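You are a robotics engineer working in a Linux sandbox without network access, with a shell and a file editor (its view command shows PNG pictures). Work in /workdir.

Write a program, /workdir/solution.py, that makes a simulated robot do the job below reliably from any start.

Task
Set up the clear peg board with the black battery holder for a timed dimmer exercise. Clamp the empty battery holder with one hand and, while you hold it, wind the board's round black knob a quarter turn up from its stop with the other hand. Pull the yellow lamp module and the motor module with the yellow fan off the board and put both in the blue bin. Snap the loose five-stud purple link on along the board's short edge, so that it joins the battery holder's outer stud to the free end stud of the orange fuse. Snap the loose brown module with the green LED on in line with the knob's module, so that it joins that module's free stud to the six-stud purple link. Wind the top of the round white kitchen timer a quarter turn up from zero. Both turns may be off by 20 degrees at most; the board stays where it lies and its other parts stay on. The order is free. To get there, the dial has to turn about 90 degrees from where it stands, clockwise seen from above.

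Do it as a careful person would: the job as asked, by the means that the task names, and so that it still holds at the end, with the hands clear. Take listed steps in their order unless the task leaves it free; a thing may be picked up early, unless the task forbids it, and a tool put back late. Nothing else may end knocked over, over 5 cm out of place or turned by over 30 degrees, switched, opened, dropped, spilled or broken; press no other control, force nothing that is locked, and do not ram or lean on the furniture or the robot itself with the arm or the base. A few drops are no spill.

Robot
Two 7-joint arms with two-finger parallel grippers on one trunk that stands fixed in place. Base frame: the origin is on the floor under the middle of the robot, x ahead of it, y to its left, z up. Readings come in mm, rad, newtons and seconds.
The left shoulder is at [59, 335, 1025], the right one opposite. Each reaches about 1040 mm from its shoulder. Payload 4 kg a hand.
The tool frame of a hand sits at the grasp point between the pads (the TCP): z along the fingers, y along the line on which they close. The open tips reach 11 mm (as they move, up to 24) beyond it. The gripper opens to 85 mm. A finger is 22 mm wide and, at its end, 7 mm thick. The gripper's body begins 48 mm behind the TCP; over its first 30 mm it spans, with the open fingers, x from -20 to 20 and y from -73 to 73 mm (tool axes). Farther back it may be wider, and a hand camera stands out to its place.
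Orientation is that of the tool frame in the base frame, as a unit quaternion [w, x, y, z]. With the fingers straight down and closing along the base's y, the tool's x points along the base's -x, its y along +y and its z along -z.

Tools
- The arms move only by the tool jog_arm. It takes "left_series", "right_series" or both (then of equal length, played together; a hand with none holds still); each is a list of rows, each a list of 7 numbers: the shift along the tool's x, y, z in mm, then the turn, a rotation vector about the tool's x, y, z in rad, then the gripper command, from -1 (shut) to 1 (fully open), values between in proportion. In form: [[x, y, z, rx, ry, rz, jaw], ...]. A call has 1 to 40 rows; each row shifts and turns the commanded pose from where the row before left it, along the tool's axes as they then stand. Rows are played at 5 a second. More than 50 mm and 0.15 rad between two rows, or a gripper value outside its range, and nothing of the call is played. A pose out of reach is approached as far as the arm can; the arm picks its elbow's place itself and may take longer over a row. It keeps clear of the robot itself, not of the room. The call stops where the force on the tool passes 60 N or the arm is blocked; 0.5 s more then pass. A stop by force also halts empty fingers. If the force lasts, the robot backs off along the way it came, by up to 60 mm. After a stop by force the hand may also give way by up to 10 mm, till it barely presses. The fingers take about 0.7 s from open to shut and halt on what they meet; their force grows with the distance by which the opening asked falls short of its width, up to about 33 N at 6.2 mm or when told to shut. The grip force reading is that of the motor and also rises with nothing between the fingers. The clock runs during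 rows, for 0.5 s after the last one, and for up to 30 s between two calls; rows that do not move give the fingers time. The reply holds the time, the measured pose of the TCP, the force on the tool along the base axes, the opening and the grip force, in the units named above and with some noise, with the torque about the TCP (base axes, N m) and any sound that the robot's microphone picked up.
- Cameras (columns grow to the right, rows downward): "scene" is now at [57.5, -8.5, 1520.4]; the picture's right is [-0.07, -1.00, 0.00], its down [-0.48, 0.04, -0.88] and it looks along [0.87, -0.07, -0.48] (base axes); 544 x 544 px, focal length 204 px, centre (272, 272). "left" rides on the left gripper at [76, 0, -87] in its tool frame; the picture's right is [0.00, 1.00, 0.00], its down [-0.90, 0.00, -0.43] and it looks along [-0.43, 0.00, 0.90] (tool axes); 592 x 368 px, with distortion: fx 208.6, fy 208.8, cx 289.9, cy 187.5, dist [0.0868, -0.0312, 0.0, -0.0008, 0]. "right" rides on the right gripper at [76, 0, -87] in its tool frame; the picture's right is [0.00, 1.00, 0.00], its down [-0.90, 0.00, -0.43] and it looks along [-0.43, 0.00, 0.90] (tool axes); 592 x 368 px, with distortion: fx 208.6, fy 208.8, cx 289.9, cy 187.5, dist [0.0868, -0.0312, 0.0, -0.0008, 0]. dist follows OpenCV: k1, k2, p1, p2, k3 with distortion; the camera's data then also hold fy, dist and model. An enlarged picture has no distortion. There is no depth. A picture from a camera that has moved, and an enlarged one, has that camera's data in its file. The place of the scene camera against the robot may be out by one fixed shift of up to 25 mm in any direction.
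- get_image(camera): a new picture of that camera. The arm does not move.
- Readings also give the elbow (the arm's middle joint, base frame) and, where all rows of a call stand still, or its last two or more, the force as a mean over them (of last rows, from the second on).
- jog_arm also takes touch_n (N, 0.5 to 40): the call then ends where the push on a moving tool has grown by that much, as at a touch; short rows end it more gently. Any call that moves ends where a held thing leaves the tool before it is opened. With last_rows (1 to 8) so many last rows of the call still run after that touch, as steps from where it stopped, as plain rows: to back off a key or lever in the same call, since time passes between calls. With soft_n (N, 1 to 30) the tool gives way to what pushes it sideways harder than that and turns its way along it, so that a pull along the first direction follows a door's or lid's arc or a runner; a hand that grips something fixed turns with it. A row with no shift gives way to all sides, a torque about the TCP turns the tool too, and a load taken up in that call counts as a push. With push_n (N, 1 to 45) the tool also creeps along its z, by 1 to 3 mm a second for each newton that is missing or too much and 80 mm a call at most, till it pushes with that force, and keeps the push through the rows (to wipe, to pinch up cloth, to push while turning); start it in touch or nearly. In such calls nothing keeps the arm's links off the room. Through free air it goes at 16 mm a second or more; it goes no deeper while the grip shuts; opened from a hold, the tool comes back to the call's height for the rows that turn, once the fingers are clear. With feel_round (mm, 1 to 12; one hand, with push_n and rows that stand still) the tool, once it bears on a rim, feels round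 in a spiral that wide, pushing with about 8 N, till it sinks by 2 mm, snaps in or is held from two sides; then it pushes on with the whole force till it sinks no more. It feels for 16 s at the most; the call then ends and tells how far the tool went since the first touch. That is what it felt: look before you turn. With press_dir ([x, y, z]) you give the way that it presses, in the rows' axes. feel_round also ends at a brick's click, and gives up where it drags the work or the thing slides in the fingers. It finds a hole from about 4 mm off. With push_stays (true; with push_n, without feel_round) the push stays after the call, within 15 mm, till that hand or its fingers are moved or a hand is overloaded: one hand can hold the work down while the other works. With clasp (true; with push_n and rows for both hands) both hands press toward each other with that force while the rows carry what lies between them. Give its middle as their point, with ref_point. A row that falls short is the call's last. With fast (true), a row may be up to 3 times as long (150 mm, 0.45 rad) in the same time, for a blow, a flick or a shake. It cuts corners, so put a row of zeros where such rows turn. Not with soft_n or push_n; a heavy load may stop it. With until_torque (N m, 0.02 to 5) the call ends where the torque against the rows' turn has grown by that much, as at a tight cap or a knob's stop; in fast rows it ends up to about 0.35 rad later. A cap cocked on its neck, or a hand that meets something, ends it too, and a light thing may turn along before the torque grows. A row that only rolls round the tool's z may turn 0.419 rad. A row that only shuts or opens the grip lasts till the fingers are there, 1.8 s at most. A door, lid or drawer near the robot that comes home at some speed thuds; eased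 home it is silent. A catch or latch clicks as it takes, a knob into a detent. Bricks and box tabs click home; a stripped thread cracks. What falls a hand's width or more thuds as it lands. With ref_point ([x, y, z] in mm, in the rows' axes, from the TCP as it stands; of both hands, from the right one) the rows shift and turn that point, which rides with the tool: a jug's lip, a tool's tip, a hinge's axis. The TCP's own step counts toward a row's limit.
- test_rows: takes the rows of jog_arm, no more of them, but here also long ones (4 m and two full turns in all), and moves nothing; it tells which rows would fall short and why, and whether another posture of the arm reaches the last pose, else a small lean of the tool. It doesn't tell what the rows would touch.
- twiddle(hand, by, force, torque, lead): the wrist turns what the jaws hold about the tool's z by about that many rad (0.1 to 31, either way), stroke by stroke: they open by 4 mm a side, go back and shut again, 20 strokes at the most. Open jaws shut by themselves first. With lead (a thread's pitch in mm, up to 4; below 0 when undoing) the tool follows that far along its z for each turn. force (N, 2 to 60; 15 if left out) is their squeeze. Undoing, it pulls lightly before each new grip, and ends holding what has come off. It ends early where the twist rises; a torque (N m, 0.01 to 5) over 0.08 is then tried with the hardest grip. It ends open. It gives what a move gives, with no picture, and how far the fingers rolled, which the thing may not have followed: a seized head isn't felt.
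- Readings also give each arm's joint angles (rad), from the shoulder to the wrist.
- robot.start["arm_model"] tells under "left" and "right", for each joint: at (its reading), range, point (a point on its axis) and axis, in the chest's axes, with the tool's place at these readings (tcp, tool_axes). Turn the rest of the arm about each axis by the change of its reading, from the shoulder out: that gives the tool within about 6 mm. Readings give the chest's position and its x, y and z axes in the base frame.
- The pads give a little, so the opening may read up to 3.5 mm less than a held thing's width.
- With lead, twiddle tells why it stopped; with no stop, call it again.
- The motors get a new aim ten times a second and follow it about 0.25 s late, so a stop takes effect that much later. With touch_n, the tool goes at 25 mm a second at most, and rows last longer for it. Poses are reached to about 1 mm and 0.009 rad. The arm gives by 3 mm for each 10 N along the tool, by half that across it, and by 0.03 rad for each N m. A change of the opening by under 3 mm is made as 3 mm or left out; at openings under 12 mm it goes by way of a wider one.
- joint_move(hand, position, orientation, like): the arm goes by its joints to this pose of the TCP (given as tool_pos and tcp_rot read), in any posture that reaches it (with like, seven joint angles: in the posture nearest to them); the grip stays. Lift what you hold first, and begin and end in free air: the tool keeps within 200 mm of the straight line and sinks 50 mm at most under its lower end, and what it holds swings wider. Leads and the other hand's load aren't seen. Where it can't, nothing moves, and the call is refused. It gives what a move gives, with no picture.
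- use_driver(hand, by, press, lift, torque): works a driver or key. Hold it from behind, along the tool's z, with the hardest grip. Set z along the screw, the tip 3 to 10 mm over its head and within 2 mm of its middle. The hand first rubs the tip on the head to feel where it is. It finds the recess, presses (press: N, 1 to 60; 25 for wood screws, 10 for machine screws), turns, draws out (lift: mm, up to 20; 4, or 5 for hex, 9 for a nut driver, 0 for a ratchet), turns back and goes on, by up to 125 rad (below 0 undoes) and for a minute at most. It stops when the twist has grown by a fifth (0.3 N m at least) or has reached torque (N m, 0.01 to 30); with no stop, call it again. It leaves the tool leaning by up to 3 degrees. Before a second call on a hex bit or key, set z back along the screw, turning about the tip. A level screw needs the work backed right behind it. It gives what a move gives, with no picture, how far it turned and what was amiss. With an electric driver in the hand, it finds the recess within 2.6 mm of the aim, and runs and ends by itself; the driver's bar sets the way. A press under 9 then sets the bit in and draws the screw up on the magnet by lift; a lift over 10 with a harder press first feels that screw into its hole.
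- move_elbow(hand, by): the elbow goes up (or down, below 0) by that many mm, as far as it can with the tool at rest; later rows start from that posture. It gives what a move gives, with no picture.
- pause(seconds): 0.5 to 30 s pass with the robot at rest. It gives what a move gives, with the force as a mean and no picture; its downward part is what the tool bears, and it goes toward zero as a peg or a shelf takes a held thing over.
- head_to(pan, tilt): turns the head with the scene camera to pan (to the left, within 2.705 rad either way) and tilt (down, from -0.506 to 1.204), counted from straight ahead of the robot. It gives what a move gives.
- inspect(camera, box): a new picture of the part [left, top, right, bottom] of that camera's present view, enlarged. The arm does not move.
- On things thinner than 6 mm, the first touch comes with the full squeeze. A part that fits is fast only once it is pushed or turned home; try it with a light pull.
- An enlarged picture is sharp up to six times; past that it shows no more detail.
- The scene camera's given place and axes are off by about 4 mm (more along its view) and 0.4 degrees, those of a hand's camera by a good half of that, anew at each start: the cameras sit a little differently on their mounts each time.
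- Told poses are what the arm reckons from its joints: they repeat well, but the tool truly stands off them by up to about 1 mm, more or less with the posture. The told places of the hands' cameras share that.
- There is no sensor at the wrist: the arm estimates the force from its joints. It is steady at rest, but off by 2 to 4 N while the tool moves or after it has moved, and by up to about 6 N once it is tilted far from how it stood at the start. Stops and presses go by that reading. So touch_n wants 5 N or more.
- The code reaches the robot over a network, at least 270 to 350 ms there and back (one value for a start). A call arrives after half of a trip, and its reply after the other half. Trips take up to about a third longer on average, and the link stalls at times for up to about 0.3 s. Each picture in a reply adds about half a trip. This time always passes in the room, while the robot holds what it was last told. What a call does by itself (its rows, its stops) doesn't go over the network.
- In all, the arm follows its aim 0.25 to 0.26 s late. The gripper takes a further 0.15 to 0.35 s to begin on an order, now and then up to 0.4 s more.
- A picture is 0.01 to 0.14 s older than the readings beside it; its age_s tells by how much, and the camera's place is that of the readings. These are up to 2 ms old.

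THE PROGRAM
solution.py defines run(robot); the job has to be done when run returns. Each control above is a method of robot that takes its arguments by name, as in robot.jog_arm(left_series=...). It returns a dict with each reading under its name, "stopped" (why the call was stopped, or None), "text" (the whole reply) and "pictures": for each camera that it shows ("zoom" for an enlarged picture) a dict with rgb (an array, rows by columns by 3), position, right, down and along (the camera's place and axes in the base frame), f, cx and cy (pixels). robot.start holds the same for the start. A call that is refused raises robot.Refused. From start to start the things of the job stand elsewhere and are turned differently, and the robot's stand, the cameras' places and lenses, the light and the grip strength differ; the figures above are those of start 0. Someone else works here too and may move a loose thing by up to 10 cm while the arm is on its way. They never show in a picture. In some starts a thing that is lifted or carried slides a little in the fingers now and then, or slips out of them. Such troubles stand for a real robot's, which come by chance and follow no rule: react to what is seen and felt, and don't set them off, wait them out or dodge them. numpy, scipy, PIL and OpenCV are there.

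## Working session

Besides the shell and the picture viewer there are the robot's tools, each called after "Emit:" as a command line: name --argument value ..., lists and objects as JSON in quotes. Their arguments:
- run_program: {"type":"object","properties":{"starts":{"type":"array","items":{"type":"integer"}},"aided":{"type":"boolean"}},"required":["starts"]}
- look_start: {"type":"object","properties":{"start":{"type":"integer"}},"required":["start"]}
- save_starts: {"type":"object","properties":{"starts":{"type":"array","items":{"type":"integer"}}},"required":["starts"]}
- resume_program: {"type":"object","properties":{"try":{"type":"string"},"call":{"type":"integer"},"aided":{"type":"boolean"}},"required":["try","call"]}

Start 0 reads:
time: 0.0
left_tool_pos: [305.5, 578.9, 1215.7]
left_tcp_rot: [0.0, 0.0, 1.0, -0.001]
left_contact_force: [0.0, 0.0, 0.0]
left_wrist_torque: [0.0, 0.0, 0.0]
left_width: 85.2
left_gripper_force: 0.1
left_joint angles: [-0.241, 0.113, 0.667, 1.213, -0.073, 1.84, -2.257]
left_elbow: [107.8, 349.0, 1442.0]
right_tool_pos: [337.6, -164.6, 1248.0]
right_tcp_rot: [-0.001, -0.001, 1.0, 0.001]
right_contact_force: [0.0, 0.0, 0.0]
right_wrist_torque: [0.0, 0.0, 0.0]
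right_width: 85.2
right_gripper_force: 0.2
right_joint angles: [0.527, 0.072, -0.007, 1.131, -0.002, 1.939, 2.611]
right_elbow: [88.9, -319.9, 1443.9]
chest position: [-0.0, -0.3, 1024.7]
chest axes: [[1.0, 0.0, 0.0], [0.0, 1.0, 0.0], [0.0, 0.0, 1.0]]
head pan, tilt: [-0.075, 0.504]
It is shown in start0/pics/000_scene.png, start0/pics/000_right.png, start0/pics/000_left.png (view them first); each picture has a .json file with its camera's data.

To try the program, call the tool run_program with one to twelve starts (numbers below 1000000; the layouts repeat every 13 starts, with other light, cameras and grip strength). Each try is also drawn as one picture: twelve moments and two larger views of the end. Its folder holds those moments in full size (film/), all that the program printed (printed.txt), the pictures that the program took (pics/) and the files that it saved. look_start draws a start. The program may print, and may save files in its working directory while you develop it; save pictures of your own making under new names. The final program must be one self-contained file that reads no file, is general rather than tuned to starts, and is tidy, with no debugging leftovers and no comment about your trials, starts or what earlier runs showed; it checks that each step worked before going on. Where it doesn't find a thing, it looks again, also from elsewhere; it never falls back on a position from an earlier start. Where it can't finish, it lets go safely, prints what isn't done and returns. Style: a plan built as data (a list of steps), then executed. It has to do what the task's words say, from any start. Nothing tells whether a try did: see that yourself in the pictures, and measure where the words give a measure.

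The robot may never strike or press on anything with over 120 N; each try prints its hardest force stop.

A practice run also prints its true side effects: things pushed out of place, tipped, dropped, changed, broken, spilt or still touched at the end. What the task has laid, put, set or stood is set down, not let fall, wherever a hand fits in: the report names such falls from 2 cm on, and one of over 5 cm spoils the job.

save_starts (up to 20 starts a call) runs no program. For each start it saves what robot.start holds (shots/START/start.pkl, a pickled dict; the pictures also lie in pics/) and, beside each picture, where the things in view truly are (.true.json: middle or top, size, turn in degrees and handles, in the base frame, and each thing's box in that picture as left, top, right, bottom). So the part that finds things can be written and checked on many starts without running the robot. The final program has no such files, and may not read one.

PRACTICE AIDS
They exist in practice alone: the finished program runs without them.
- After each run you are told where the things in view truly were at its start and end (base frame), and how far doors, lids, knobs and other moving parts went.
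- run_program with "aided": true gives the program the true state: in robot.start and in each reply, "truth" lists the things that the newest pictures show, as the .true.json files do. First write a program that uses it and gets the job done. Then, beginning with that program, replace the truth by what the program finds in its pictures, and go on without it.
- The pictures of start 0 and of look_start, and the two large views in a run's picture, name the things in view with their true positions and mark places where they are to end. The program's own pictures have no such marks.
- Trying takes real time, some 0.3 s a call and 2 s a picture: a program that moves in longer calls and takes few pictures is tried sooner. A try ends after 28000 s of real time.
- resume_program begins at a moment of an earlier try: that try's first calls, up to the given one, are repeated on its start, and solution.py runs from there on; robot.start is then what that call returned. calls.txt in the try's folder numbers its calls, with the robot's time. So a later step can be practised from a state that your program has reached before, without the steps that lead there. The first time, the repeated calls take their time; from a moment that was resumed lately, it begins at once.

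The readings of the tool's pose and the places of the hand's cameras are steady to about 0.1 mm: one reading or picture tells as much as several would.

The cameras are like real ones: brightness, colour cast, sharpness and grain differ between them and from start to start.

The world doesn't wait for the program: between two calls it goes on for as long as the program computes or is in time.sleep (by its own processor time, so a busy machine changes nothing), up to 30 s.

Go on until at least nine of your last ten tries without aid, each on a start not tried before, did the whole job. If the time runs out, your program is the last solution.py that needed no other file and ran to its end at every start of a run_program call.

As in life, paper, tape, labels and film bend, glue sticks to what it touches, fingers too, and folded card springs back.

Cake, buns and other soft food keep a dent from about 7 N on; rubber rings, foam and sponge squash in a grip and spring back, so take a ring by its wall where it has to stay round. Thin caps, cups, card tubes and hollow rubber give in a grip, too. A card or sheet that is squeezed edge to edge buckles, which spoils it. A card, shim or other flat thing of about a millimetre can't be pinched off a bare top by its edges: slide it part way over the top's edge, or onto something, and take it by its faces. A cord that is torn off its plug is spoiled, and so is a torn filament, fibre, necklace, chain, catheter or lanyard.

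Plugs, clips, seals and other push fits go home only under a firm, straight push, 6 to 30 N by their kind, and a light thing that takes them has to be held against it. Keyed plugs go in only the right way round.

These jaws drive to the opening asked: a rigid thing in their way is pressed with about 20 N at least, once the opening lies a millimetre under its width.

```bash
cd /workdir; ls -laR . | head -50; cat start0/pics/*.json; nproc; free -g; python3 -c "import cv2, scipy, numpy, sys; print(cv2.__version__, scipy.__version__, numpy.__version__, sys.version)"
```

```text
.:
total 16
drwxr-xr-x  4 agent agent 4096 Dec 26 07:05 .
drwxr-xr-x 22 root  root  4096 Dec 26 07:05 ..
drwxr-xr-x  2 agent agent 4096 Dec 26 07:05 pics
drwxr-xr-x  3 agent agent 4096 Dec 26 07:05 start0

./pics:
total 8
drwxr-xr-x 2 agent agent 4096 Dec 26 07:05 .
drwxr-xr-x 4 agent agent 4096 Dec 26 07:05 ..

./start0:
total 12
drwxr-xr-x 3 agent agent 4096 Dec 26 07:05 .
drwxr-xr-x 4 agent agent 4096 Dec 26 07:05 ..
drwxr-xr-x 2 agent agent 4096 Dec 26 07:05 pics

./start0/pics:
total 1028
drwxr-xr-x 2 agent agent   4096 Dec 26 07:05 .
drwxr-xr-x 3 agent agent   4096 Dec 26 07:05 ..
-rw-r--r-- 1 agent agent    271 Jan  1  1970 000_left.json
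-rw-r--r-- 1 agent agent 322293 Jan  1  1970 000_left.png
-rw-r--r-- 1 agent agent    267 Jan  1  1970 000_right.json
-rw-r--r-- 1 agent agent 300552 Jan  1  1970 000_right.png
-rw-r--r-- 1 agent agent    194 Jan  1  1970 000_scene.json
-rw-r--r-- 1 agent agent 405122 Jan  1  1970 000_scene.png
{"position": [230.8, 578.2, 1302.4], "right": [0.0016, 1.0, -0.0021], "down": [0.9029, -0.0006, 0.4299], "along": [0.4299, -0.0025, -0.9029], "f": 208.6, "cx": 289.9, "cy": 187.5, "fy": 208.8, "dist": [0.0868, -0.0312, 0.0, -0.0008, 0], "model": "radial", "age_s": 0.035}{"position": [261.9, -165.6, 1334.5], "right": [0.0003, 1.0, 0.0001], "down": [0.9034, -0.0002, 0.4288], "along": [0.4288, 0.0, -0.9034], "f": 208.6, "cx": 289.9, "cy": 187.5, "fy": 208.8, "dist": [0.0868, -0.0312, 0.0, -0.0008, 0], "model": "radial", "age_s": 0.033}{"position": [57.5, -8.5, 1520.4], "right": [-0.0747, -0.9972, 0.0], "down": [-0.4824, 0.0362, -0.8752], "along": [0.8728, -0.0654, -0.4838], "f": 204.5, "cx": 272.0, "cy": 272.0, "age_s": 0.03}2
               total        used        free      shared  buff/cache   available
Mem:               3           0           3           0           0           3
Swap:              0           0           0
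4.12.0 1.16.1 2.3.5 3.13.15 (main, Aug  5 2026, 12:25:43) [GCC 15.3.0]
```

View /workdir/start0/pics/000_scene.png

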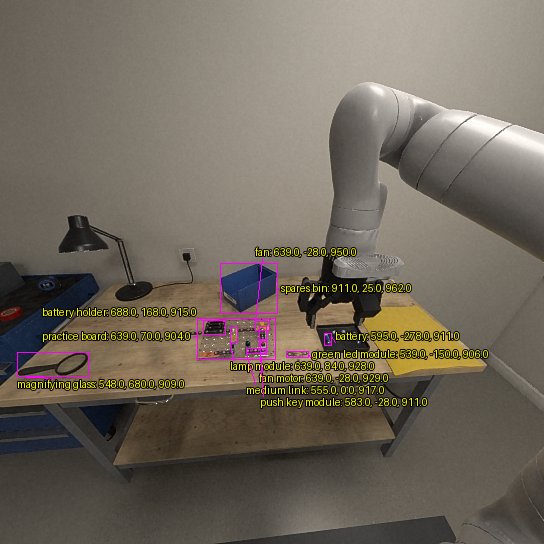

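View /workdir/start0/pics/000_right.png

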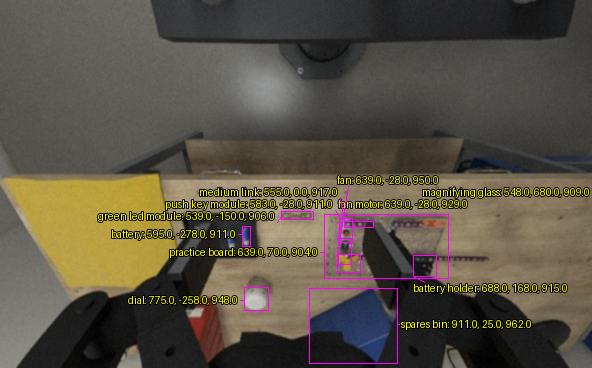

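View /workdir/start0/pics/000_left.png

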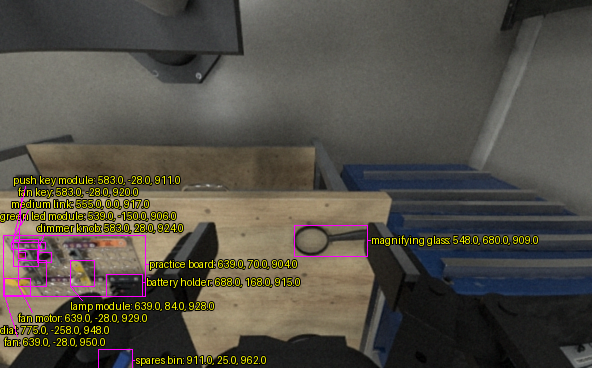

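Emit:
save_starts --starts '[0,1,2,3,4,5,6,7,8,9,10,11,12]'

```text
shots/0: start.pkl, pics/000_scene.true.json, pics/000_right.true.json, pics/000_left.true.json
shots/1: start.pkl, pics/000_scene.true.json, pics/000_right.true.json, pics/000_left.true.json
shots/2: start.pkl, pics/000_scene.true.json, pics/000_right.true.json, pics/000_left.true.json
shots/3: start.pkl, pics/000_scene.true.json, pics/000_right.true.json, pics/000_left.true.json
shots/4: start.pkl, pics/000_scene.true.json, pics/000_right.true.json, pics/000_left.true.json
shots/5: start.pkl, pics/000_scene.true.json, pics/000_right.true.json, pics/000_left.true.json
shots/6: start.pkl, pics/000_scene.true.json, pics/000_right.true.json, pics/000_left.true.json
shots/7: start.pkl, pics/000_scene.true.json, pics/000_right.true.json, pics/000_left.true.json
shots/8: start.pkl, pics/000_scene.true.json, pics/000_right.true.json, pics/000_left.true.json
shots/9: start.pkl, pics/000_scene.true.json, pics/000_right.true.json, pics/000_left.true.json
shots/10: start.pkl, pics/000_scene.true.json, pics/000_right.true.json, pics/000_left.true.json
shots/11: start.pkl, pics/000_scene.true.json, pics/000_right.true.json, pics/000_left.true.json
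shots/12: start.pkl, pics/000_scene.true.json, pics/000_right.true.json, pics/000_left.true.json
```

```bash
cd /workdir; ls -R shots/0; cat shots/0/pics/000_scene.true.json; echo; cat shots/0/pics/000_right.true.json; echo; python3 -c "
import pickle
s=pickle.load(open('shots/0/start.pkl','rb'))
for k,v in s.items():
    if k=='pictures':
        for c,p in v.items(): print(c,{a:(b if a!='rgb' else b.shape) for a,b in p.items()})
    else: print(k,':',v)
"
```

```text
shots/0:
pics
start.pkl

shots/0/pics:
000_left.json
000_left.png
000_left.true.json
000_right.json
000_right.png
000_right.true.json
000_scene.json
000_scene.png
000_scene.true.json
{"time_s": 0.0, "things": [{"name": "battery holder", "centre": [688.0, 168.0, 915.0], "size": [78.0, 63.0, 21.0], "yaw": -90.0, "tilt": 0, "foot_top_z": [905.0, 926.0], "box": [203, 320, 225, 334]}, {"name": "dimmer knob", "centre": [583.0, 28.0, 924.0], "handles": [[583.0, 28.0, 925.0]], "moves": "turns", "axis": [0.0, 0.0, -1.0], "pivot": [583.0, 28.0, 912.0], "now": 0.0, "shut_open": [0.0, 270.0]}, {"name": "lamp module", "centre": [639.0, 84.0, 928.0], "size": [22.0, 78.0, 33.0], "yaw": -90.0, "tilt": 0, "foot_top_z": [912.0, 945.0], "box": [230, 327, 237, 342]}, {"name": "spares bin", "centre": [911.0, 25.0, 962.0], "size": [150.0, 235.0, 125.0], "yaw": -141.0, "tilt": 0, "foot_top_z": [900.0, 1025.0], "handles": [[839.0, 114.0, 965.0]], "box": [220, 263, 277, 313]}, {"name": "fan motor", "centre": [639.0, -28.0, 929.0], "size": [22.0, 78.0, 34.0], "yaw": -90.0, "tilt": 0, "foot_top_z": [912.0, 946.0], "box": [259, 326, 266, 341]}, {"name": "practice board", "centre": [639.0, 70.0, 904.0], "size": [279.0, 195.0, 7.0], "yaw": -90.0, "tilt": 0, "foot_top_z": [900.0, 907.0], "box": [197, 318, 275, 359]}, {"name": "dial",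 "centre": [775.0, -258.0, 948.0], "moves": "turns", "axis": [0.0, 0.0, -1.0], "pivot": [775.0, -258.0, 939.0], "now": 0.0, "shut_open": [0.0, 355.0]}, {"name": "green led module", "centre": [539.0, -150.0, 906.0], "size": [22.0, 78.0, 12.0], "yaw": 0.0, "tilt": 0, "foot_top_z": [900.0, 912.0], "box": [286, 351, 308, 357]}, {"name": "magnifying glass", "centre": [548.0, 680.0, 909.0], "size": [190.0, 83.0, 18.0], "yaw": -80.0, "tilt": 0, "foot_top_z": [900.0, 918.0], "handles": [[540.0, 727.0, 909.0]], "box": [17, 352, 88, 376]}, {"name": "medium link", "centre": [555.0, 0.0, 917.0], "size": [70.0, 13.0, 10.0], "yaw": -90.0, "tilt": 0, "foot_top_z": [912.0, 922.0], "box": [246, 348, 265, 353]}, {"name": "fan key", "centre": [583.0, -28.0, 920.0], "moves": "slides", "axis": [0.0, 0.0, -1.0], "now": -0.0, "shut_open": [0.0, 3.0]}, {"name": "battery", "centre": [595.0, -278.0, 911.0], "size": [50.0, 14.0, 14.0], "yaw": 0.0, "tilt": 0, "foot_top_z": [904.0, 918.0], "box": [324, 333, 331, 345]}, {"name": "push key module", "centre": [583.0, -28.0, 911.0], "size": [22.0, 78.0, 12.0], "yaw": -90.0, "tilt": 0, "foot_top_z": [905.0, 917.0], "box": [260, 339, 266, 354]}, {"name": "fan", "centre": [639.0, -28.0, 950.0], "moves": "turns", "axis": [0.0, 0.0, 1.0], "pivot": [639.0, -28.0, 919.0], "now": -0.0, "shut_open": [0.0, 360.0], "box": [255, 321, 269, 330]}]}
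{"time_s": 0.0, "things": [{"name": "battery holder", "centre": [688.0, 168.0, 915.0], "size": [78.0, 63.0, 21.0], "yaw": -90.0, "tilt": 0, "foot_top_z": [905.0, 926.0], "box": [413, 255, 436, 276]}, {"name": "dimmer knob", "centre": [583.0, 28.0, 924.0], "handles": [[583.0, 28.0, 925.0]], "moves": "turns", "axis": [0.0, 0.0, -1.0], "pivot": [583.0, 28.0, 912.0], "now": 0.0, "shut_open": [0.0, 270.0]}, {"name": "lamp module", "centre": [639.0, 84.0, 928.0], "size": [22.0, 78.0, 33.0], "yaw": -90.0, "tilt": 0, "foot_top_z": [912.0, 945.0]}, {"name": "spares bin", "centre": [911.0, 25.0, 962.0], "size": [150.0, 235.0, 125.0], "yaw": -141.0, "tilt": 0, "foot_top_z": [900.0, 1025.0], "handles": [[839.0, 114.0, 965.0]], "box": [309, 288, 397, 363]}, {"name": "fan motor", "centre": [639.0, -28.0, 929.0], "size": [22.0, 78.0, 34.0], "yaw": -90.0, "tilt": 0, "foot_top_z": [912.0, 946.0], "box": [338, 238, 351, 264]}, {"name": "practice board", "centre": [639.0, 70.0, 904.0], "size": [279.0, 195.0, 7.0], "yaw": -90.0, "tilt": 0, "foot_top_z": [900.0, 907.0], "box": [324, 214, 448, 278]}, {"name": "dial", "centre": [775.0, -258.0, 948.0], "moves": "turns", "axis": [0.0, 0.0, -1.0], "pivot": [775.0, -258.0, 939.0], "now": 0.0, "shut_open": [0.0, 355.0], "box": [244, 287, 268, 310]}, {"name": "green led module", "centre": [539.0, -150.0, 906.0], "size": [22.0, 78.0, 12.0], "yaw": 0.0, "tilt": 0, "foot_top_z": [900.0, 912.0], "box": [281, 211, 313, 219]}, {"name": "magnifying glass", "centre": [548.0, 680.0, 909.0], "size": [190.0, 83.0, 18.0], "yaw": -80.0, "tilt": 0, "foot_top_z": [900.0, 918.0], "handles": [[540.0, 727.0, 909.0]], "box": [601, 206, 632, 239]}, {"name": "medium link", "centre": [555.0, 0.0, 917.0], "size": [70.0, 13.0, 10.0], "yaw": -90.0, "tilt": 0, "foot_top_z":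 [912.0, 922.0], "box": [344, 221, 373, 227]}, {"name": "fan key", "centre": [583.0, -28.0, 920.0], "moves": "slides", "axis": [0.0, 0.0, -1.0], "now": -0.0, "shut_open": [0.0, 3.0]}, {"name": "battery", "centre": [595.0, -278.0, 911.0], "size": [50.0, 14.0, 14.0], "yaw": 0.0, "tilt": 0, "foot_top_z": [904.0, 918.0], "box": [242, 226, 250, 246]}, {"name": "push key module", "centre": [583.0, -28.0, 911.0], "size": [22.0, 78.0, 12.0], "yaw": -90.0, "tilt": 0, "foot_top_z": [905.0, 917.0], "box": [339, 218, 352, 242]}, {"name": "fan", "centre": [639.0, -28.0, 950.0], "moves": "turns", "axis": [0.0, 0.0, 1.0], "pivot": [639.0, -28.0, 919.0], "now": -0.0, "shut_open": [0.0, 360.0], "box": [337, 254, 360, 272]}]}
stopped : None
text : time: 0.0
left_tool_pos: [305.5, 578.9, 1215.7]
left_tcp_rot: [0.0, 0.0, 1.0, -0.001]
left_contact_force: [0.0, 0.0, 0.0]
left_wrist_torque: [0.0, 0.0, 0.0]
left_width: 85.2
left_gripper_force: 0.1
left_joint angles: [-0.241, 0.113, 0.667, 1.213, -0.073, 1.84, -2.257]
left_elbow: [107.8, 349.0, 1442.0]
right_tool_pos: [337.6, -164.6, 1248.0]
right_tcp_rot: [-0.001, -0.001, 1.0, 0.001]
right_contact_force: [0.0, 0.0, 0.0]
right_wrist_torque: [0.0, 0.0, 0.0]
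right_width: 85.2
right_gripper_force: 0.2
right_joint angles: [0.527, 0.072, -0.007, 1.131, -0.002, 1.939, 2.611]
right_elbow: [88.9, -319.9, 1443.9]
chest position: [-0.0, -0.3, 1024.7]
chest axes: [[1.0, 0.0, 0.0], [0.0, 1.0, 0.0], [0.0, 0.0, 1.0]]
head pan, tilt: [-0.075, 0.504]
time : 0.0
left_tool_pos : [305.5, 578.9, 1215.7]
left_tcp_rot : [0.0, 0.0, 1.0, -0.001]
left_contact_force : [0.0, 0.0, 0.0]
left_wrist_torque : [0.0, 0.0, 0.0]
left_width : 85.2
left_gripper_force : 0.1
left_joint angles : [-0.241, 0.113, 0.667, 1.213, -0.073, 1.84, -2.257]
left_elbow : [107.8, 349.0, 1442.0]
right_tool_pos : [337.6, -164.6, 1248.0]
right_tcp_rot : [-0.001, -0.001, 1.0, 0.001]
right_contact_force : [0.0, 0.0, 0.0]
right_wrist_torque : [0.0, 0.0, 0.0]
right_width : 85.2
right_gripper_force : 0.2
right_joint angles : [0.527, 0.072, -0.007, 1.131, -0.002, 1.939, 2.611]
right_elbow : [88.9, -319.9, 1443.9]
chest position : [-0.0, -0.3, 1024.7]
chest axes : [[1.0, 0.0, 0.0], [0.0, 1.0, 0.0], [0.0, 0.0, 1.0]]
head pan, tilt : [-0.075, 0.504]
scene {'position': array([  57.5,   -8.5, 1520.4]), 'right': array([-0.0747, -0.9972,  0.    ]), 'down': array([-0.4824,  0.0362, -0.8752]), 'along': array([ 0.8728, -0.0654, -0.4838]), 'f': 204.5, 'cx': 272.0, 'cy': 272.0, 'age_s': 0.03, 'rgb': (544, 544, 3)}
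right {'position': array([ 261.9, -165.6, 1334.5]), 'right': array([3.e-04, 1.e+00, 1.e-04]), 'down': array([ 9.034e-01, -2.000e-04,  4.288e-01]), 'along': array([ 0.4288,  0.    , -0.9034]), 'f': 208.6, 'cx': 289.9, 'cy': 187.5, 'fy': 208.8, 'dist': array([ 0.0868, -0.0312,  0.    , -0.0008,  0.    ]), 'model': 'radial', 'age_s': 0.033, 'rgb': (368, 592, 3)}
left {'position': array([ 230.8,  578.2, 1302.4]), 'right': array([ 0.0016,  1.    , -0.0021]), 'down': array([ 9.029e-01, -6.000e-04,  4.299e-01]), 'along': array([ 0.4299, -0.0025, -0.9029]), 'f': 208.6, 'cx': 289.9, 'cy': 187.5, 'fy': 208.8, 'dist': array([ 0.0868, -0.0312,  0.    , -0.0008,  0.    ]), 'model': 'radial', 'age_s': 0.035, 'rgb': (368, 592, 3)}
arm_model : {'left': {'at': [-0.24086, 0.11275, 0.66619, 1.21318, -0.0733, 1.83958, -2.25723], 'range': [[-3.05433, 3.05433], [-2.19911, 2.19911], [-3.05433, 3.05433], [0.03491, 2.53073], [-3.05433, 3.05433], [-2.04204, 2.04204], [-3.05433, 3.05433]], 'point': [[60.0, 330.0, -128.4], [58.7, 335.2, 0.0], [80.2, 347.1, 209.0], [108.2, 348.8, 417.6], [240.5, 500.3, 472.4], [305.3, 579.3, 500.5], [305.6, 578.9, 333.0]], 'axis': [[0.0, 0.0, -1.0], [-0.2385, 0.9711, 0.0], [0.1093, 0.0268, 0.9937], [-0.7838, 0.6171, 0.0695], [0.6109, 0.7461, 0.2649], [-0.7735, 0.6338, -0.0011], [0.0005, -0.0012, -1.0]], 'slides': [False, False, False, False, False, False, False], 'tcp': [305.6, 578.8, 191.0], 'tool_axes': [[-1.0, 0.0, -0.0005], [0.0, 1.0, -0.0012], [0.0005, -0.0012, -1.0]]}, 'right': {'at': [0.52622, 0.07138, -0.00628, 1.13167, -0.00087, 1.93889, 2.61014], 'range': [[-3.05433, 3.05433], [-2.19911, 2.19911], [-3.05433, 3.05433], [0.03491, 2.53073], [-3.05433, 3.05433], [-2.04204, 2.04204], [-3.05433, 3.05433]], 'point': [[60.0, -330.0, -128.4], [62.7, -334.6, 0.0], [78.9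, -332.6, 209.8], [88.6, -319.6, 419.7], [252.9, -215.4, 494.6], [338.0, -165.1, 532.7], [337.8, -164.8, 365.2]], 'axis': [[0.0, 0.0, 1.0], [-0.5023, 0.8647, 0.0], [-0.0616, -0.0358, -0.9975], [-0.5078, 0.8615, 0.0005], [-0.804, -0.4737, -0.3595], [-0.508, 0.8613, 0.0013], [0.001, -0.0009, 1.0]], 'slides': [False, False, False, False, False, False, False], 'tcp': [337.6, -164.6, 223.2], 'tool_axes': [[-1.0, -0.0015, 0.001], [-0.0015, 1.0, 0.0009], [-0.001, 0.0009, -1.0]]}}
```

```bash
cd /workdir; python3 -c "
import json,pickle,glob
for i in range(13):
    s=pickle.load(open(f'shots/{i}/start.pkl','rb'))
    T={}
    for c in ['scene','left','right']:
        for t in json.load(open(f'shots/{i}/pics/000_{c}.true.json'))['things']:
            T[t['name']]=t
    print('==',i,'L',s['left_tool_pos'],'R',s['right_tool_pos'],s['chest position'],s['head pan, tilt'], s['pictures']['scene']['position'], s['pictures']['scene']['f'])
    for n in sorted(T):
        t=T[n]; print('   ',n,t['centre'],t.get('size'),t.get('yaw'),t.get('foot_top_z'), t.get('now'))
"
python3 -c "
from PIL import Image
ims=[Image.open(f'/workdir/shots/{i}/pics/000_scene.png') for i in range(13)]
W=Image.new('RGB',(544*4,400*4))
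for i,im in enumerate(ims): W.paste(im.crop((0,100,544,500)),((i%4)*544,(i//4)*400))
W.save('/tmp/all.png')
"
```

```text
== 0 L [305.5, 578.9, 1215.7] R [337.6, -164.6, 1248.0] [-0.0, -0.3, 1024.7] [-0.075, 0.504] [  57.5   -8.5 1520.4] 204.5
    battery [595.0, -278.0, 911.0] [50.0, 14.0, 14.0] 0.0 [904.0, 918.0] None
    battery holder [688.0, 168.0, 915.0] [78.0, 63.0, 21.0] -90.0 [905.0, 926.0] None
    dial [775.0, -258.0, 948.0] None None None 0.0
    dimmer knob [583.0, 28.0, 924.0] None None None 0.0
    fan [639.0, -28.0, 950.0] None None None -0.0
    fan key [583.0, -28.0, 920.0] None None None -0.0
    fan motor [639.0, -28.0, 929.0] [22.0, 78.0, 34.0] -90.0 [912.0, 946.0] None
    green led module [539.0, -150.0, 906.0] [22.0, 78.0, 12.0] 0.0 [900.0, 912.0] None
    lamp module [639.0, 84.0, 928.0] [22.0, 78.0, 33.0] -90.0 [912.0, 945.0] None
    magnifying glass [548.0, 680.0, 909.0] [190.0, 83.0, 18.0] -80.0 [900.0, 918.0] None
    medium link [555.0, 0.0, 917.0] [70.0, 13.0, 10.0] -90.0 [912.0, 922.0] None
    practice board [639.0, 70.0, 904.0] [279.0, 195.0, 7.0] -90.0 [900.0, 907.0] None
    push key module [583.0, -28.0, 911.0] [22.0, 78.0, 12.0] -90.0 [905.0, 917.0] None
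    spares bin [911.0, 25.0, 962.0] [150.0, 235.0, 125.0] -141.0 [900.0, 1025.0] None
== 1 L [320.0, 197.9, 1215.7] R [357.0, -118.5, 1215.9] [0.1, 0.1, 1024.7] [-0.003, 0.567] [ 5.5500e+01 -4.0000e-01  1.5134e+03] 249.3
    battery [576.0, -246.0, 911.0] [50.0, 14.0, 14.0] 0.0 [904.0, 918.0] None
    battery holder [669.0, 200.0, 915.0] [78.0, 63.0, 21.0] -90.0 [905.0, 926.0] None
    dial [748.0, -242.0, 948.0] None None None 0.0
    dimmer knob [564.0, 60.0, 924.0] None None None 0.0
    fan [620.0, 4.0, 950.0] None None None -0.0
    fan key [564.0, 4.0, 920.0] None None None -0.0
    fan motor [620.0, 4.0, 929.0] [22.0, 78.0, 34.0] -90.0 [912.0, 946.0] None
    fuse module [536.0, 200.0, 910.0] [78.0, 22.0, 10.0] -90.0 [905.0, 915.0] None
    green led module [520.0, -118.0, 906.0] [22.0, 78.0, 12.0] 0.0 [900.0, 912.0] None
    lamp module [620.0, 116.0, 928.0] [22.0, 78.0, 33.0] -90.0 [912.0, 945.0] None
    lamp switch module [564.0, 116.0, 910.0] [22.0, 78.0, 10.0] -90.0 [905.0, 915.0] None
    medium link [536.0, 32.0, 917.0] [70.0, 13.0, 10.0] -90.0 [912.0, 922.0] None
    practice board [620.0, 102.0, 904.0] [279.0, 195.0, 7.0] -90.0 [900.0, 907.0] None
    push key module [564.0, 4.0, 911.0] [22.0, 78.0, 12.0] -90.0 [905.0, 917.0] None
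    spares bin [907.0, 59.0, 962.0] [150.0, 235.0, 125.0] -150.0 [900.0, 1025.0] None
== 2 L [348.2, 141.7, 1250.6] R [324.9, -188.8, 1247.1] [-0.0, 0.0, 1024.8] [0.016, 0.74] [  46.7    1.5 1494.8] 216.2
    battery holder [636.0, -31.0, 915.0] [78.0, 63.0, 21.0] -168.0 [905.0, 926.0] None
    dial [573.0, -218.0, 948.0] None None None 0.0
    dimmer knob [477.0, 41.0, 924.0] None None None 0.0
    dimmer module [477.0, 41.0, 911.0] [22.0, 78.0, 12.0] -168.0 [905.0, 917.0] None
    fan [434.0, -26.0, 950.0] None None None -0.0
    fan key [422.0, 29.0, 920.0] None None None -0.0
    fan motor [434.0, -26.0, 929.0] [22.0, 78.0, 34.0] -168.0 [912.0, 946.0] None
    green led module [478.0, -200.0, 906.0] [22.0, 78.0, 12.0] 0.0 [900.0, 912.0] None
    lamp module [544.0, -2.0, 928.0] [22.0, 78.0, 33.0] -168.0 [912.0, 945.0] None
    lamp switch module [532.0, 53.0, 910.0] [22.0, 78.0, 10.0] -168.0 [905.0, 915.0] None
    medium link [553.0, 86.0, 917.0] [70.0, 13.0, 10.0] -168.0 [912.0, 922.0] None
    practice board [530.0, -5.0, 904.0] [279.0, 195.0, 7.0] -168.0 [900.0, 907.0] None
    push key module [422.0, 29.0, 911.0] [22.0, 78.0, 12.0] -168.0 [905.0, 917.0] None
    six-stud link [509.0, -38.0, 910.0] [154.0, 13.0, 10.0] -168.0 [905.0, 915.0] None
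    spares bin [864.0, -118.0, 962.0] [150.0, 235.0, 125.0] 72.0 [900.0, 1025.0] None
== 3 L [334.6, 171.4, 1215.5] R [355.8, -122.7, 1216.1] [0.0, -0.2, 1024.8] [-0.047, 0.782] [  44.    -4.8 1490.6] 251.8
    battery holder [430.0, -23.0, 915.0] [78.0, 63.0, 21.0] 102.0 [905.0, 926.0] None
    dial [685.0, -288.0, 948.0] None None None 0.0
    dimmer knob [503.0, 136.0, 924.0] None None None 0.0
    dimmer module [503.0, 136.0, 911.0] [22.0, 78.0, 12.0] 102.0 [905.0, 917.0] None
    fan [436.0, 179.0, 950.0] None None None -0.0
    fan key [491.0, 191.0, 920.0] None None None -0.0
    fan motor [436.0, 179.0, 929.0] [22.0, 78.0, 34.0] 102.0 [912.0, 946.0] None
    green led module [504.0, -200.0, 906.0] [22.0, 78.0, 12.0] 0.0 [900.0, 912.0] None
    lamp module [460.0, 69.0, 928.0] [22.0, 78.0, 33.0] 102.0 [912.0, 945.0] None
    lamp switch module [515.0, 81.0, 910.0] [22.0, 78.0, 10.0] 102.0 [905.0, 915.0] None
    medium link [548.0, 60.0, 917.0] [70.0, 13.0, 10.0] 102.0 [912.0, 922.0] None
    practice board [457.0, 83.0, 904.0] [279.0, 195.0, 7.0] 102.0 [900.0, 907.0] None
    push key module [491.0, 191.0, 911.0] [22.0, 78.0, 12.0] 102.0 [905.0, 917.0] None
    six-stud link [424.0, 105.0, 910.0] [154.0, 13.0, 10.0] 102.0 [905.0, 915.0] None
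    spares bin [860.0, -49.0, 962.0] [150.0, 235.0, 125.0] -66.0 [900.0, 1025.0] None
== 4 L [361.4, 102.7, 1215.6] R [324.2, -190.6, 1251.8] [-0.0, -0.1, 1024.7] [-0.283, 0.915] [  31.2  -25.4 1478. ] 210.2
    battery holder [429.0, 131.0, 915.0] [78.0, 63.0, 21.0] -44.0 [905.0, 926.0] None
    dial [747.0, -395.0, 948.0] None None None 0.0
    dimmer knob [459.0, -42.0, 924.0] None None None 0.0
    dimmer module [459.0, -42.0, 911.0] [22.0, 78.0, 12.0] -43.0 [905.0, 917.0] None
    fan [538.0, -39.0, 950.0] None None None -0.0
    fan key [500.0, -80.0, 920.0] None None None -0.0
    fan motor [538.0, -39.0, 929.0] [22.0, 78.0, 34.0] -43.0 [912.0, 946.0] None
    fuse module [338.0, 35.0, 910.0] [78.0, 22.0, 10.0] -43.0 [905.0, 915.0] None
    lamp module [457.0, 38.0, 928.0] [22.0, 78.0, 33.0] -43.0 [912.0, 945.0] None
    lamp switch module [418.0, -3.0, 910.0] [22.0, 78.0, 10.0] -43.0 [905.0, 915.0] None
    medium link [460.0, -81.0, 917.0] [70.0, 13.0, 10.0] -43.0 [912.0, 922.0] None
    practice board [467.0, 28.0, 904.0] [279.0, 195.0, 7.0] -43.0 [900.0, 907.0] None
    push key module [500.0, -80.0, 911.0] [22.0, 78.0, 12.0] -43.0 [905.0, 917.0] None
    six-stud link [507.0, 29.0, 910.0] [154.0, 13.0, 10.0] -43.0 [905.0, 915.0] None
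    spares bin [870.0, -93.0, 962.0] [150.0, 235.0, 125.0] -160.0 [900.0, 1025.0] None
== 5 L [321.0, 196.3, 1247.0] R [356.6, -120.4, 1216.4] [-0.1, -0.0, 1024.9] [0.185, 0.766] [  43.4   18.6 1492.2] 211.0
    battery holder [404.0, 57.0, 915.0] [78.0, 63.0, 21.0] 78.0 [905.0, 926.0] None
    dial [856.0, -119.0, 948.0] None None None 0.0
    dimmer knob [536.0, 172.0, 924.0] None None None 0.0
    dimmer module [536.0, 172.0, 911.0] [22.0, 78.0, 12.0] 78.0 [905.0, 917.0] None
    fan [493.0, 239.0, 950.0] None None None -0.0
    fan key [547.0, 227.0, 920.0] None None None -0.0
    fan motor [493.0, 239.0, 929.0] [22.0, 78.0, 34.0] 78.0 [912.0, 946.0] None
    fuse module [533.0, 29.0, 910.0] [78.0, 22.0, 10.0] 78.0 [905.0, 915.0] None
    green led module [513.0, -200.0, 906.0] [22.0, 78.0, 12.0] 0.0 [900.0, 912.0] None
    lamp module [469.0, 129.0, 928.0] [22.0, 78.0, 33.0] 78.0 [912.0, 945.0] None
    lamp switch module [524.0, 117.0, 910.0] [22.0, 78.0, 10.0] 78.0 [905.0, 915.0] None
    medium link [545.0, 84.0, 917.0] [70.0, 13.0, 10.0] 78.0 [912.0, 922.0] None
    practice board [472.0, 143.0, 904.0] [279.0, 195.0, 7.0] 78.0 [900.0, 907.0] None
    push key module [547.0, 227.0, 911.0] [22.0, 78.0, 12.0] 78.0 [905.0, 917.0] None
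    six-stud link [451.0, 176.0, 910.0] [154.0, 13.0, 10.0] 78.0 [905.0, 915.0] None
    spares bin [817.0, 171.0, 962.0] [150.0, 235.0, 125.0] 70.0 [900.0, 1025.0] None
== 6 L [349.6, 138.7, 1215.8] R [340.1, -160.3, 1216.0] [-0.1, -0.0, 1024.9] [0.038, 0.648] [  51.7    4.1 1504.6] 206.5
    battery [613.0, -328.0, 911.0] [50.0, 14.0, 14.0] 0.0 [904.0, 918.0] None
    battery holder [706.0, 118.0, 915.0] [78.0, 63.0, 21.0] -90.0 [905.0, 926.0] None
    dial [851.0, -308.0, 948.0] None None None 0.0
    dimmer knob [601.0, -22.0, 924.0] None None None 0.0
    dimmer module [601.0, -22.0, 911.0] [22.0, 78.0, 12.0] -90.0 [905.0, 917.0] None
    fan [657.0, -78.0, 950.0] None None None -0.0
    fan motor [657.0, -78.0, 929.0] [22.0, 78.0, 34.0] -90.0 [912.0, 946.0] None
    fuse module [573.0, 118.0, 910.0] [78.0, 22.0, 10.0] -90.0 [905.0, 915.0] None
    green led module [557.0, -200.0, 906.0] [22.0, 78.0, 12.0] 0.0 [900.0, 912.0] None
    lamp module [657.0, 34.0, 928.0] [22.0, 78.0, 33.0] -90.0 [912.0, 945.0] None
    lamp switch module [601.0, 34.0, 910.0] [22.0, 78.0, 10.0] -90.0 [905.0, 915.0] None
    medium link [573.0, -50.0, 917.0] [70.0, 13.0, 10.0] -90.0 [912.0, 922.0] None
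    practice board [657.0, 20.0, 904.0] [279.0, 195.0, 7.0] -90.0 [900.0, 907.0] None
    push key module [601.0, -78.0, 911.0] [22.0, 78.0, 12.0] -90.0 [905.0, 917.0] None
    spares bin [894.0, -32.0, 962.0] [150.0, 235.0, 125.0] -169.0 [900.0, 1025.0] None
== 7 L [343.0, 154.3, 1215.3] R [358.8, -113.7, 1216.2] [-0.2, 0.1, 1024.8] [-0.185, 0.712] [  46.6  -19.1 1497.7] 216.0
    battery holder [555.0, 1.0, 915.0] [78.0, 63.0, 21.0] 177.0 [905.0, 926.0] None
    dial [599.0, -367.0, 948.0] None None None 0.0
    dimmer knob [419.0, 112.0, 924.0] None None None 0.0
    dimmer module [419.0, 112.0, 911.0] [22.0, 78.0, 12.0] 178.0 [905.0, 917.0] None
    fan [361.0, 58.0, 950.0] None None None -0.0
    fan key [364.0, 114.0, 920.0] None None None -0.0
    fan motor [361.0, 58.0, 929.0] [22.0, 78.0, 34.0] 178.0 [912.0, 946.0] None
    green led module [402.0, -150.0, 906.0] [22.0, 78.0, 12.0] 0.0 [900.0, 912.0] None
    lamp module [473.0, 53.0, 928.0] [22.0, 78.0, 33.0] 178.0 [912.0, 945.0] None
    lamp switch module [475.0, 109.0, 910.0] [22.0, 78.0, 10.0] 178.0 [905.0, 915.0] None
    medium link [505.0, 136.0, 917.0] [70.0, 13.0, 10.0] 178.0 [912.0, 922.0] None
    practice board [459.0, 54.0, 904.0] [279.0, 195.0, 7.0] 178.0 [900.0, 907.0] None
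    push key module [364.0, 114.0, 911.0] [22.0, 78.0, 12.0] 178.0 [905.0, 917.0] None
    six-stud link [430.0, 27.0, 910.0] [154.0, 13.0, 10.0] 178.0 [905.0, 915.0] None
    spares bin [781.0, -115.0, 962.0] [150.0, 235.0, 125.0] 176.0 [900.0, 1025.0] None
== 8 L [295.5, 232.5, 1268.2] R [370.6, -63.6, 1216.0] [0.1, 0.0, 1024.8] [0.028, 0.805] [  42.6    2.9 1488.4] 235.8
    battery holder [573.0, 273.0, 915.0] [78.0, 63.0, 21.0] -93.0 [905.0, 926.0] None
    dial [644.0, -70.0, 948.0] None None None 0.0
    dimmer knob [462.0, 138.0, 924.0] None None None 0.0
    dimmer module [462.0, 138.0, 911.0] [22.0, 78.0, 12.0] -93.0 [905.0, 917.0] None
    fan [515.0, 79.0, 950.0] None None None -0.0
    fan key [459.0, 82.0, 920.0] None None None -0.0
    fan motor [515.0, 79.0, 929.0] [22.0, 78.0, 34.0] -93.0 [912.0, 946.0] None
    fuse module [441.0, 279.0, 910.0] [78.0, 22.0, 10.0] -93.0 [905.0, 915.0] None
    green led module [520.0, -92.0, 906.0] [22.0, 78.0, 12.0] 0.0 [900.0, 912.0] None
    lamp module [521.0, 191.0, 928.0] [22.0, 78.0, 33.0] -93.0 [912.0, 945.0] None
    lamp switch module [465.0, 194.0, 910.0] [22.0, 78.0, 10.0] -93.0 [905.0, 915.0] None
    medium link [438.0, 223.0, 917.0] [70.0, 13.0, 10.0] -93.0 [912.0, 922.0] None
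    practice board [520.0, 177.0, 904.0] [279.0, 195.0, 7.0] -93.0 [900.0, 907.0] None
    push key module [459.0, 82.0, 911.0] [22.0, 78.0, 12.0] -93.0 [905.0, 917.0] None
    spares bin [911.0, 1.0, 962.0] [150.0, 235.0, 125.0] -67.0 [900.0, 1025.0] None
== 9 L [314.7, 206.3, 1238.8] R [368.3, -77.4, 1216.4] [-0.1, 0.2, 1024.8] [0.106, 0.632] [  52.    11.5 1506.3] 253.3
    battery holder [580.0, 251.0, 915.0] [78.0, 63.0, 21.0] -90.0 [905.0, 926.0] None
    dial [613.0, -91.0, 948.0] None None None 0.0
    dimmer knob [476.0, 111.0, 924.0] None None None 0.0
    dimmer module [476.0, 111.0, 911.0] [22.0, 78.0, 12.0] -90.0 [905.0, 917.0] None
    fan [533.0, 55.0, 950.0] None None None -0.0
    fan key [477.0, 55.0, 920.0] None None None -0.0
    fan motor [533.0, 55.0, 929.0] [22.0, 78.0, 34.0] -90.0 [912.0, 946.0] None
    fuse module [447.0, 251.0, 910.0] [78.0, 22.0, 10.0] -90.0 [905.0, 915.0] None
    green led module [520.0, -100.0, 906.0] [22.0, 78.0, 12.0] 0.0 [900.0, 912.0] None
    lamp module [532.0, 167.0, 928.0] [22.0, 78.0, 33.0] -90.0 [912.0, 945.0] None
    lamp switch module [476.0, 167.0, 910.0] [22.0, 78.0, 10.0] -90.0 [905.0, 915.0] None
    medium link [448.0, 83.0, 917.0] [70.0, 13.0, 10.0] -90.0 [912.0, 922.0] None
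    practice board [532.0, 153.0, 904.0] [279.0, 195.0, 7.0] -90.0 [900.0, 907.0] None
    push key module [477.0, 55.0, 911.0] [22.0, 78.0, 12.0] -90.0 [905.0, 917.0] None
    spares bin [829.0, -56.0, 962.0] [150.0, 235.0, 125.0] 31.0 [900.0, 1025.0] None
== 10 L [309.8, 213.8, 1216.0] R [367.8, -76.1, 1216.2] [0.0, -0.0, 1024.7] [0.255, 0.873] [  34.8   23.6 1481.8] 250.8
    battery [526.0, -185.0, 911.0] [50.0, 14.0, 14.0] 0.0 [904.0, 918.0] None
    battery holder [564.0, 70.0, 915.0] [78.0, 63.0, 21.0] 159.0 [905.0, 926.0] None
    dial [815.0, 4.0, 948.0] None None None 0.0
    dimmer knob [471.0, 218.0, 924.0] None None None 0.0
    dimmer module [471.0, 218.0, 911.0] [22.0, 78.0, 12.0] 159.0 [905.0, 917.0] None
    fan [399.0, 187.0, 950.0] None None None -0.0
    fan key [419.0, 239.0, 920.0] None None None -0.0
    fan motor [399.0, 187.0, 929.0] [22.0, 78.0, 34.0] 159.0 [912.0, 946.0] None
    green led module [470.0, -57.0, 906.0] [22.0, 78.0, 12.0] 0.0 [900.0, 912.0] None
    lamp module [503.0, 146.0, 928.0] [22.0, 78.0, 33.0] 159.0 [912.0, 945.0] None
    lamp switch module [523.0, 198.0, 910.0] [22.0, 78.0, 10.0] 159.0 [905.0, 915.0] None
    medium link [455.0, 255.0, 917.0] [70.0, 13.0, 10.0] 159.0 [912.0, 922.0] None
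    practice board [490.0, 151.0, 904.0] [279.0, 195.0, 7.0] 159.0 [900.0, 907.0] None
    push key module [419.0, 239.0, 911.0] [22.0, 78.0, 12.0] 159.0 [905.0, 917.0] None
    six-stud link [454.0, 135.0, 910.0] [154.0, 13.0, 10.0] 159.0 [905.0, 915.0] None
    spares bin [797.0, 186.0, 962.0] [150.0, 235.0, 125.0] -4.0 [900.0, 1025.0] None
== 11 L [345.2, 150.3, 1216.1] R [356.9, -118.7, 1237.5] [-0.0, 0.1, 1024.8] [0.11, 0.641] [  51.5   11.9 1505.4] 236.4
    battery holder [590.0, 168.0, 915.0] [78.0, 63.0, 21.0] -90.0 [905.0, 926.0] None
    dial [764.0, -139.0, 948.0] None None None 0.0
    dimmer knob [485.0, 28.0, 924.0] None None None 0.0
    dimmer module [485.0, 28.0, 911.0] [22.0, 78.0, 12.0] -90.0 [905.0, 917.0] None
    fan [541.0, -28.0, 950.0] None None None -0.0
    fan key [485.0, -28.0, 920.0] None None None -0.0
    fan motor [541.0, -28.0, 929.0] [22.0, 78.0, 34.0] -90.0 [912.0, 946.0] None
    fuse module [457.0, 168.0, 910.0] [78.0, 22.0, 10.0] -90.0 [905.0, 915.0] None
    green led module [441.0, -150.0, 906.0] [22.0, 78.0, 12.0] 0.0 [900.0, 912.0] None
    lamp module [541.0, 84.0, 928.0] [22.0, 78.0, 33.0] -90.0 [912.0, 945.0] None
    lamp switch module [485.0, 84.0, 910.0] [22.0, 78.0, 10.0] -90.0 [905.0, 915.0] None
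    medium link [457.0, 0.0, 917.0] [70.0, 13.0, 10.0] -90.0 [912.0, 922.0] None
    practice board [541.0, 70.0, 904.0] [279.0, 195.0, 7.0] -90.0 [900.0, 907.0] None
    push key module [485.0, -28.0, 911.0] [22.0, 78.0, 12.0] -90.0 [905.0, 917.0] None
    spares bin [766.0, 292.0, 962.0] [150.0, 235.0, 125.0] 6.0 [900.0, 1025.0] None
== 12 L [350.5, 136.8, 1237.0] R [343.2, -153.2, 1215.6] [0.1, -0.1, 1024.8] [-0.099, 0.74] [  46.2  -10.1 1494.8] 254.8
    battery holder [605.0, 118.0, 915.0] [78.0, 63.0, 21.0] -90.0 [905.0, 926.0] None
    dial [712.0, -218.0, 948.0] None None None 0.0
    dimmer knob [500.0, -22.0, 924.0] None None None 0.0
    dimmer module [500.0, -22.0, 911.0] [22.0, 78.0, 12.0] -90.0 [905.0, 917.0] None
    fan [556.0, -78.0, 950.0] None None None -0.0
    fan key [500.0, -78.0, 920.0] None None None -0.0
    fan motor [556.0, -78.0, 929.0] [22.0, 78.0, 34.0] -90.0 [912.0, 946.0] None
    fuse module [472.0, 118.0, 910.0] [78.0, 22.0, 10.0] -90.0 [905.0, 915.0] None
    green led module [456.0, -200.0, 906.0] [22.0, 78.0, 12.0] 0.0 [900.0, 912.0] None
    lamp module [556.0, 34.0, 928.0] [22.0, 78.0, 33.0] -90.0 [912.0, 945.0] None
    lamp switch module [500.0, 34.0, 910.0] [22.0, 78.0, 10.0] -90.0 [905.0, 915.0] None
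    medium link [472.0, 62.0, 917.0] [70.0, 13.0, 10.0] -90.0 [912.0, 922.0] None
    practice board [556.0, 20.0, 904.0] [279.0, 195.0, 7.0] -90.0 [900.0, 907.0] None
    push key module [500.0, -78.0, 911.0] [22.0, 78.0, 12.0] -90.0 [905.0, 917.0] None
    spares bin [904.0, 152.0, 962.0] [150.0, 235.0, 125.0] -39.0 [900.0, 1025.0] None
```

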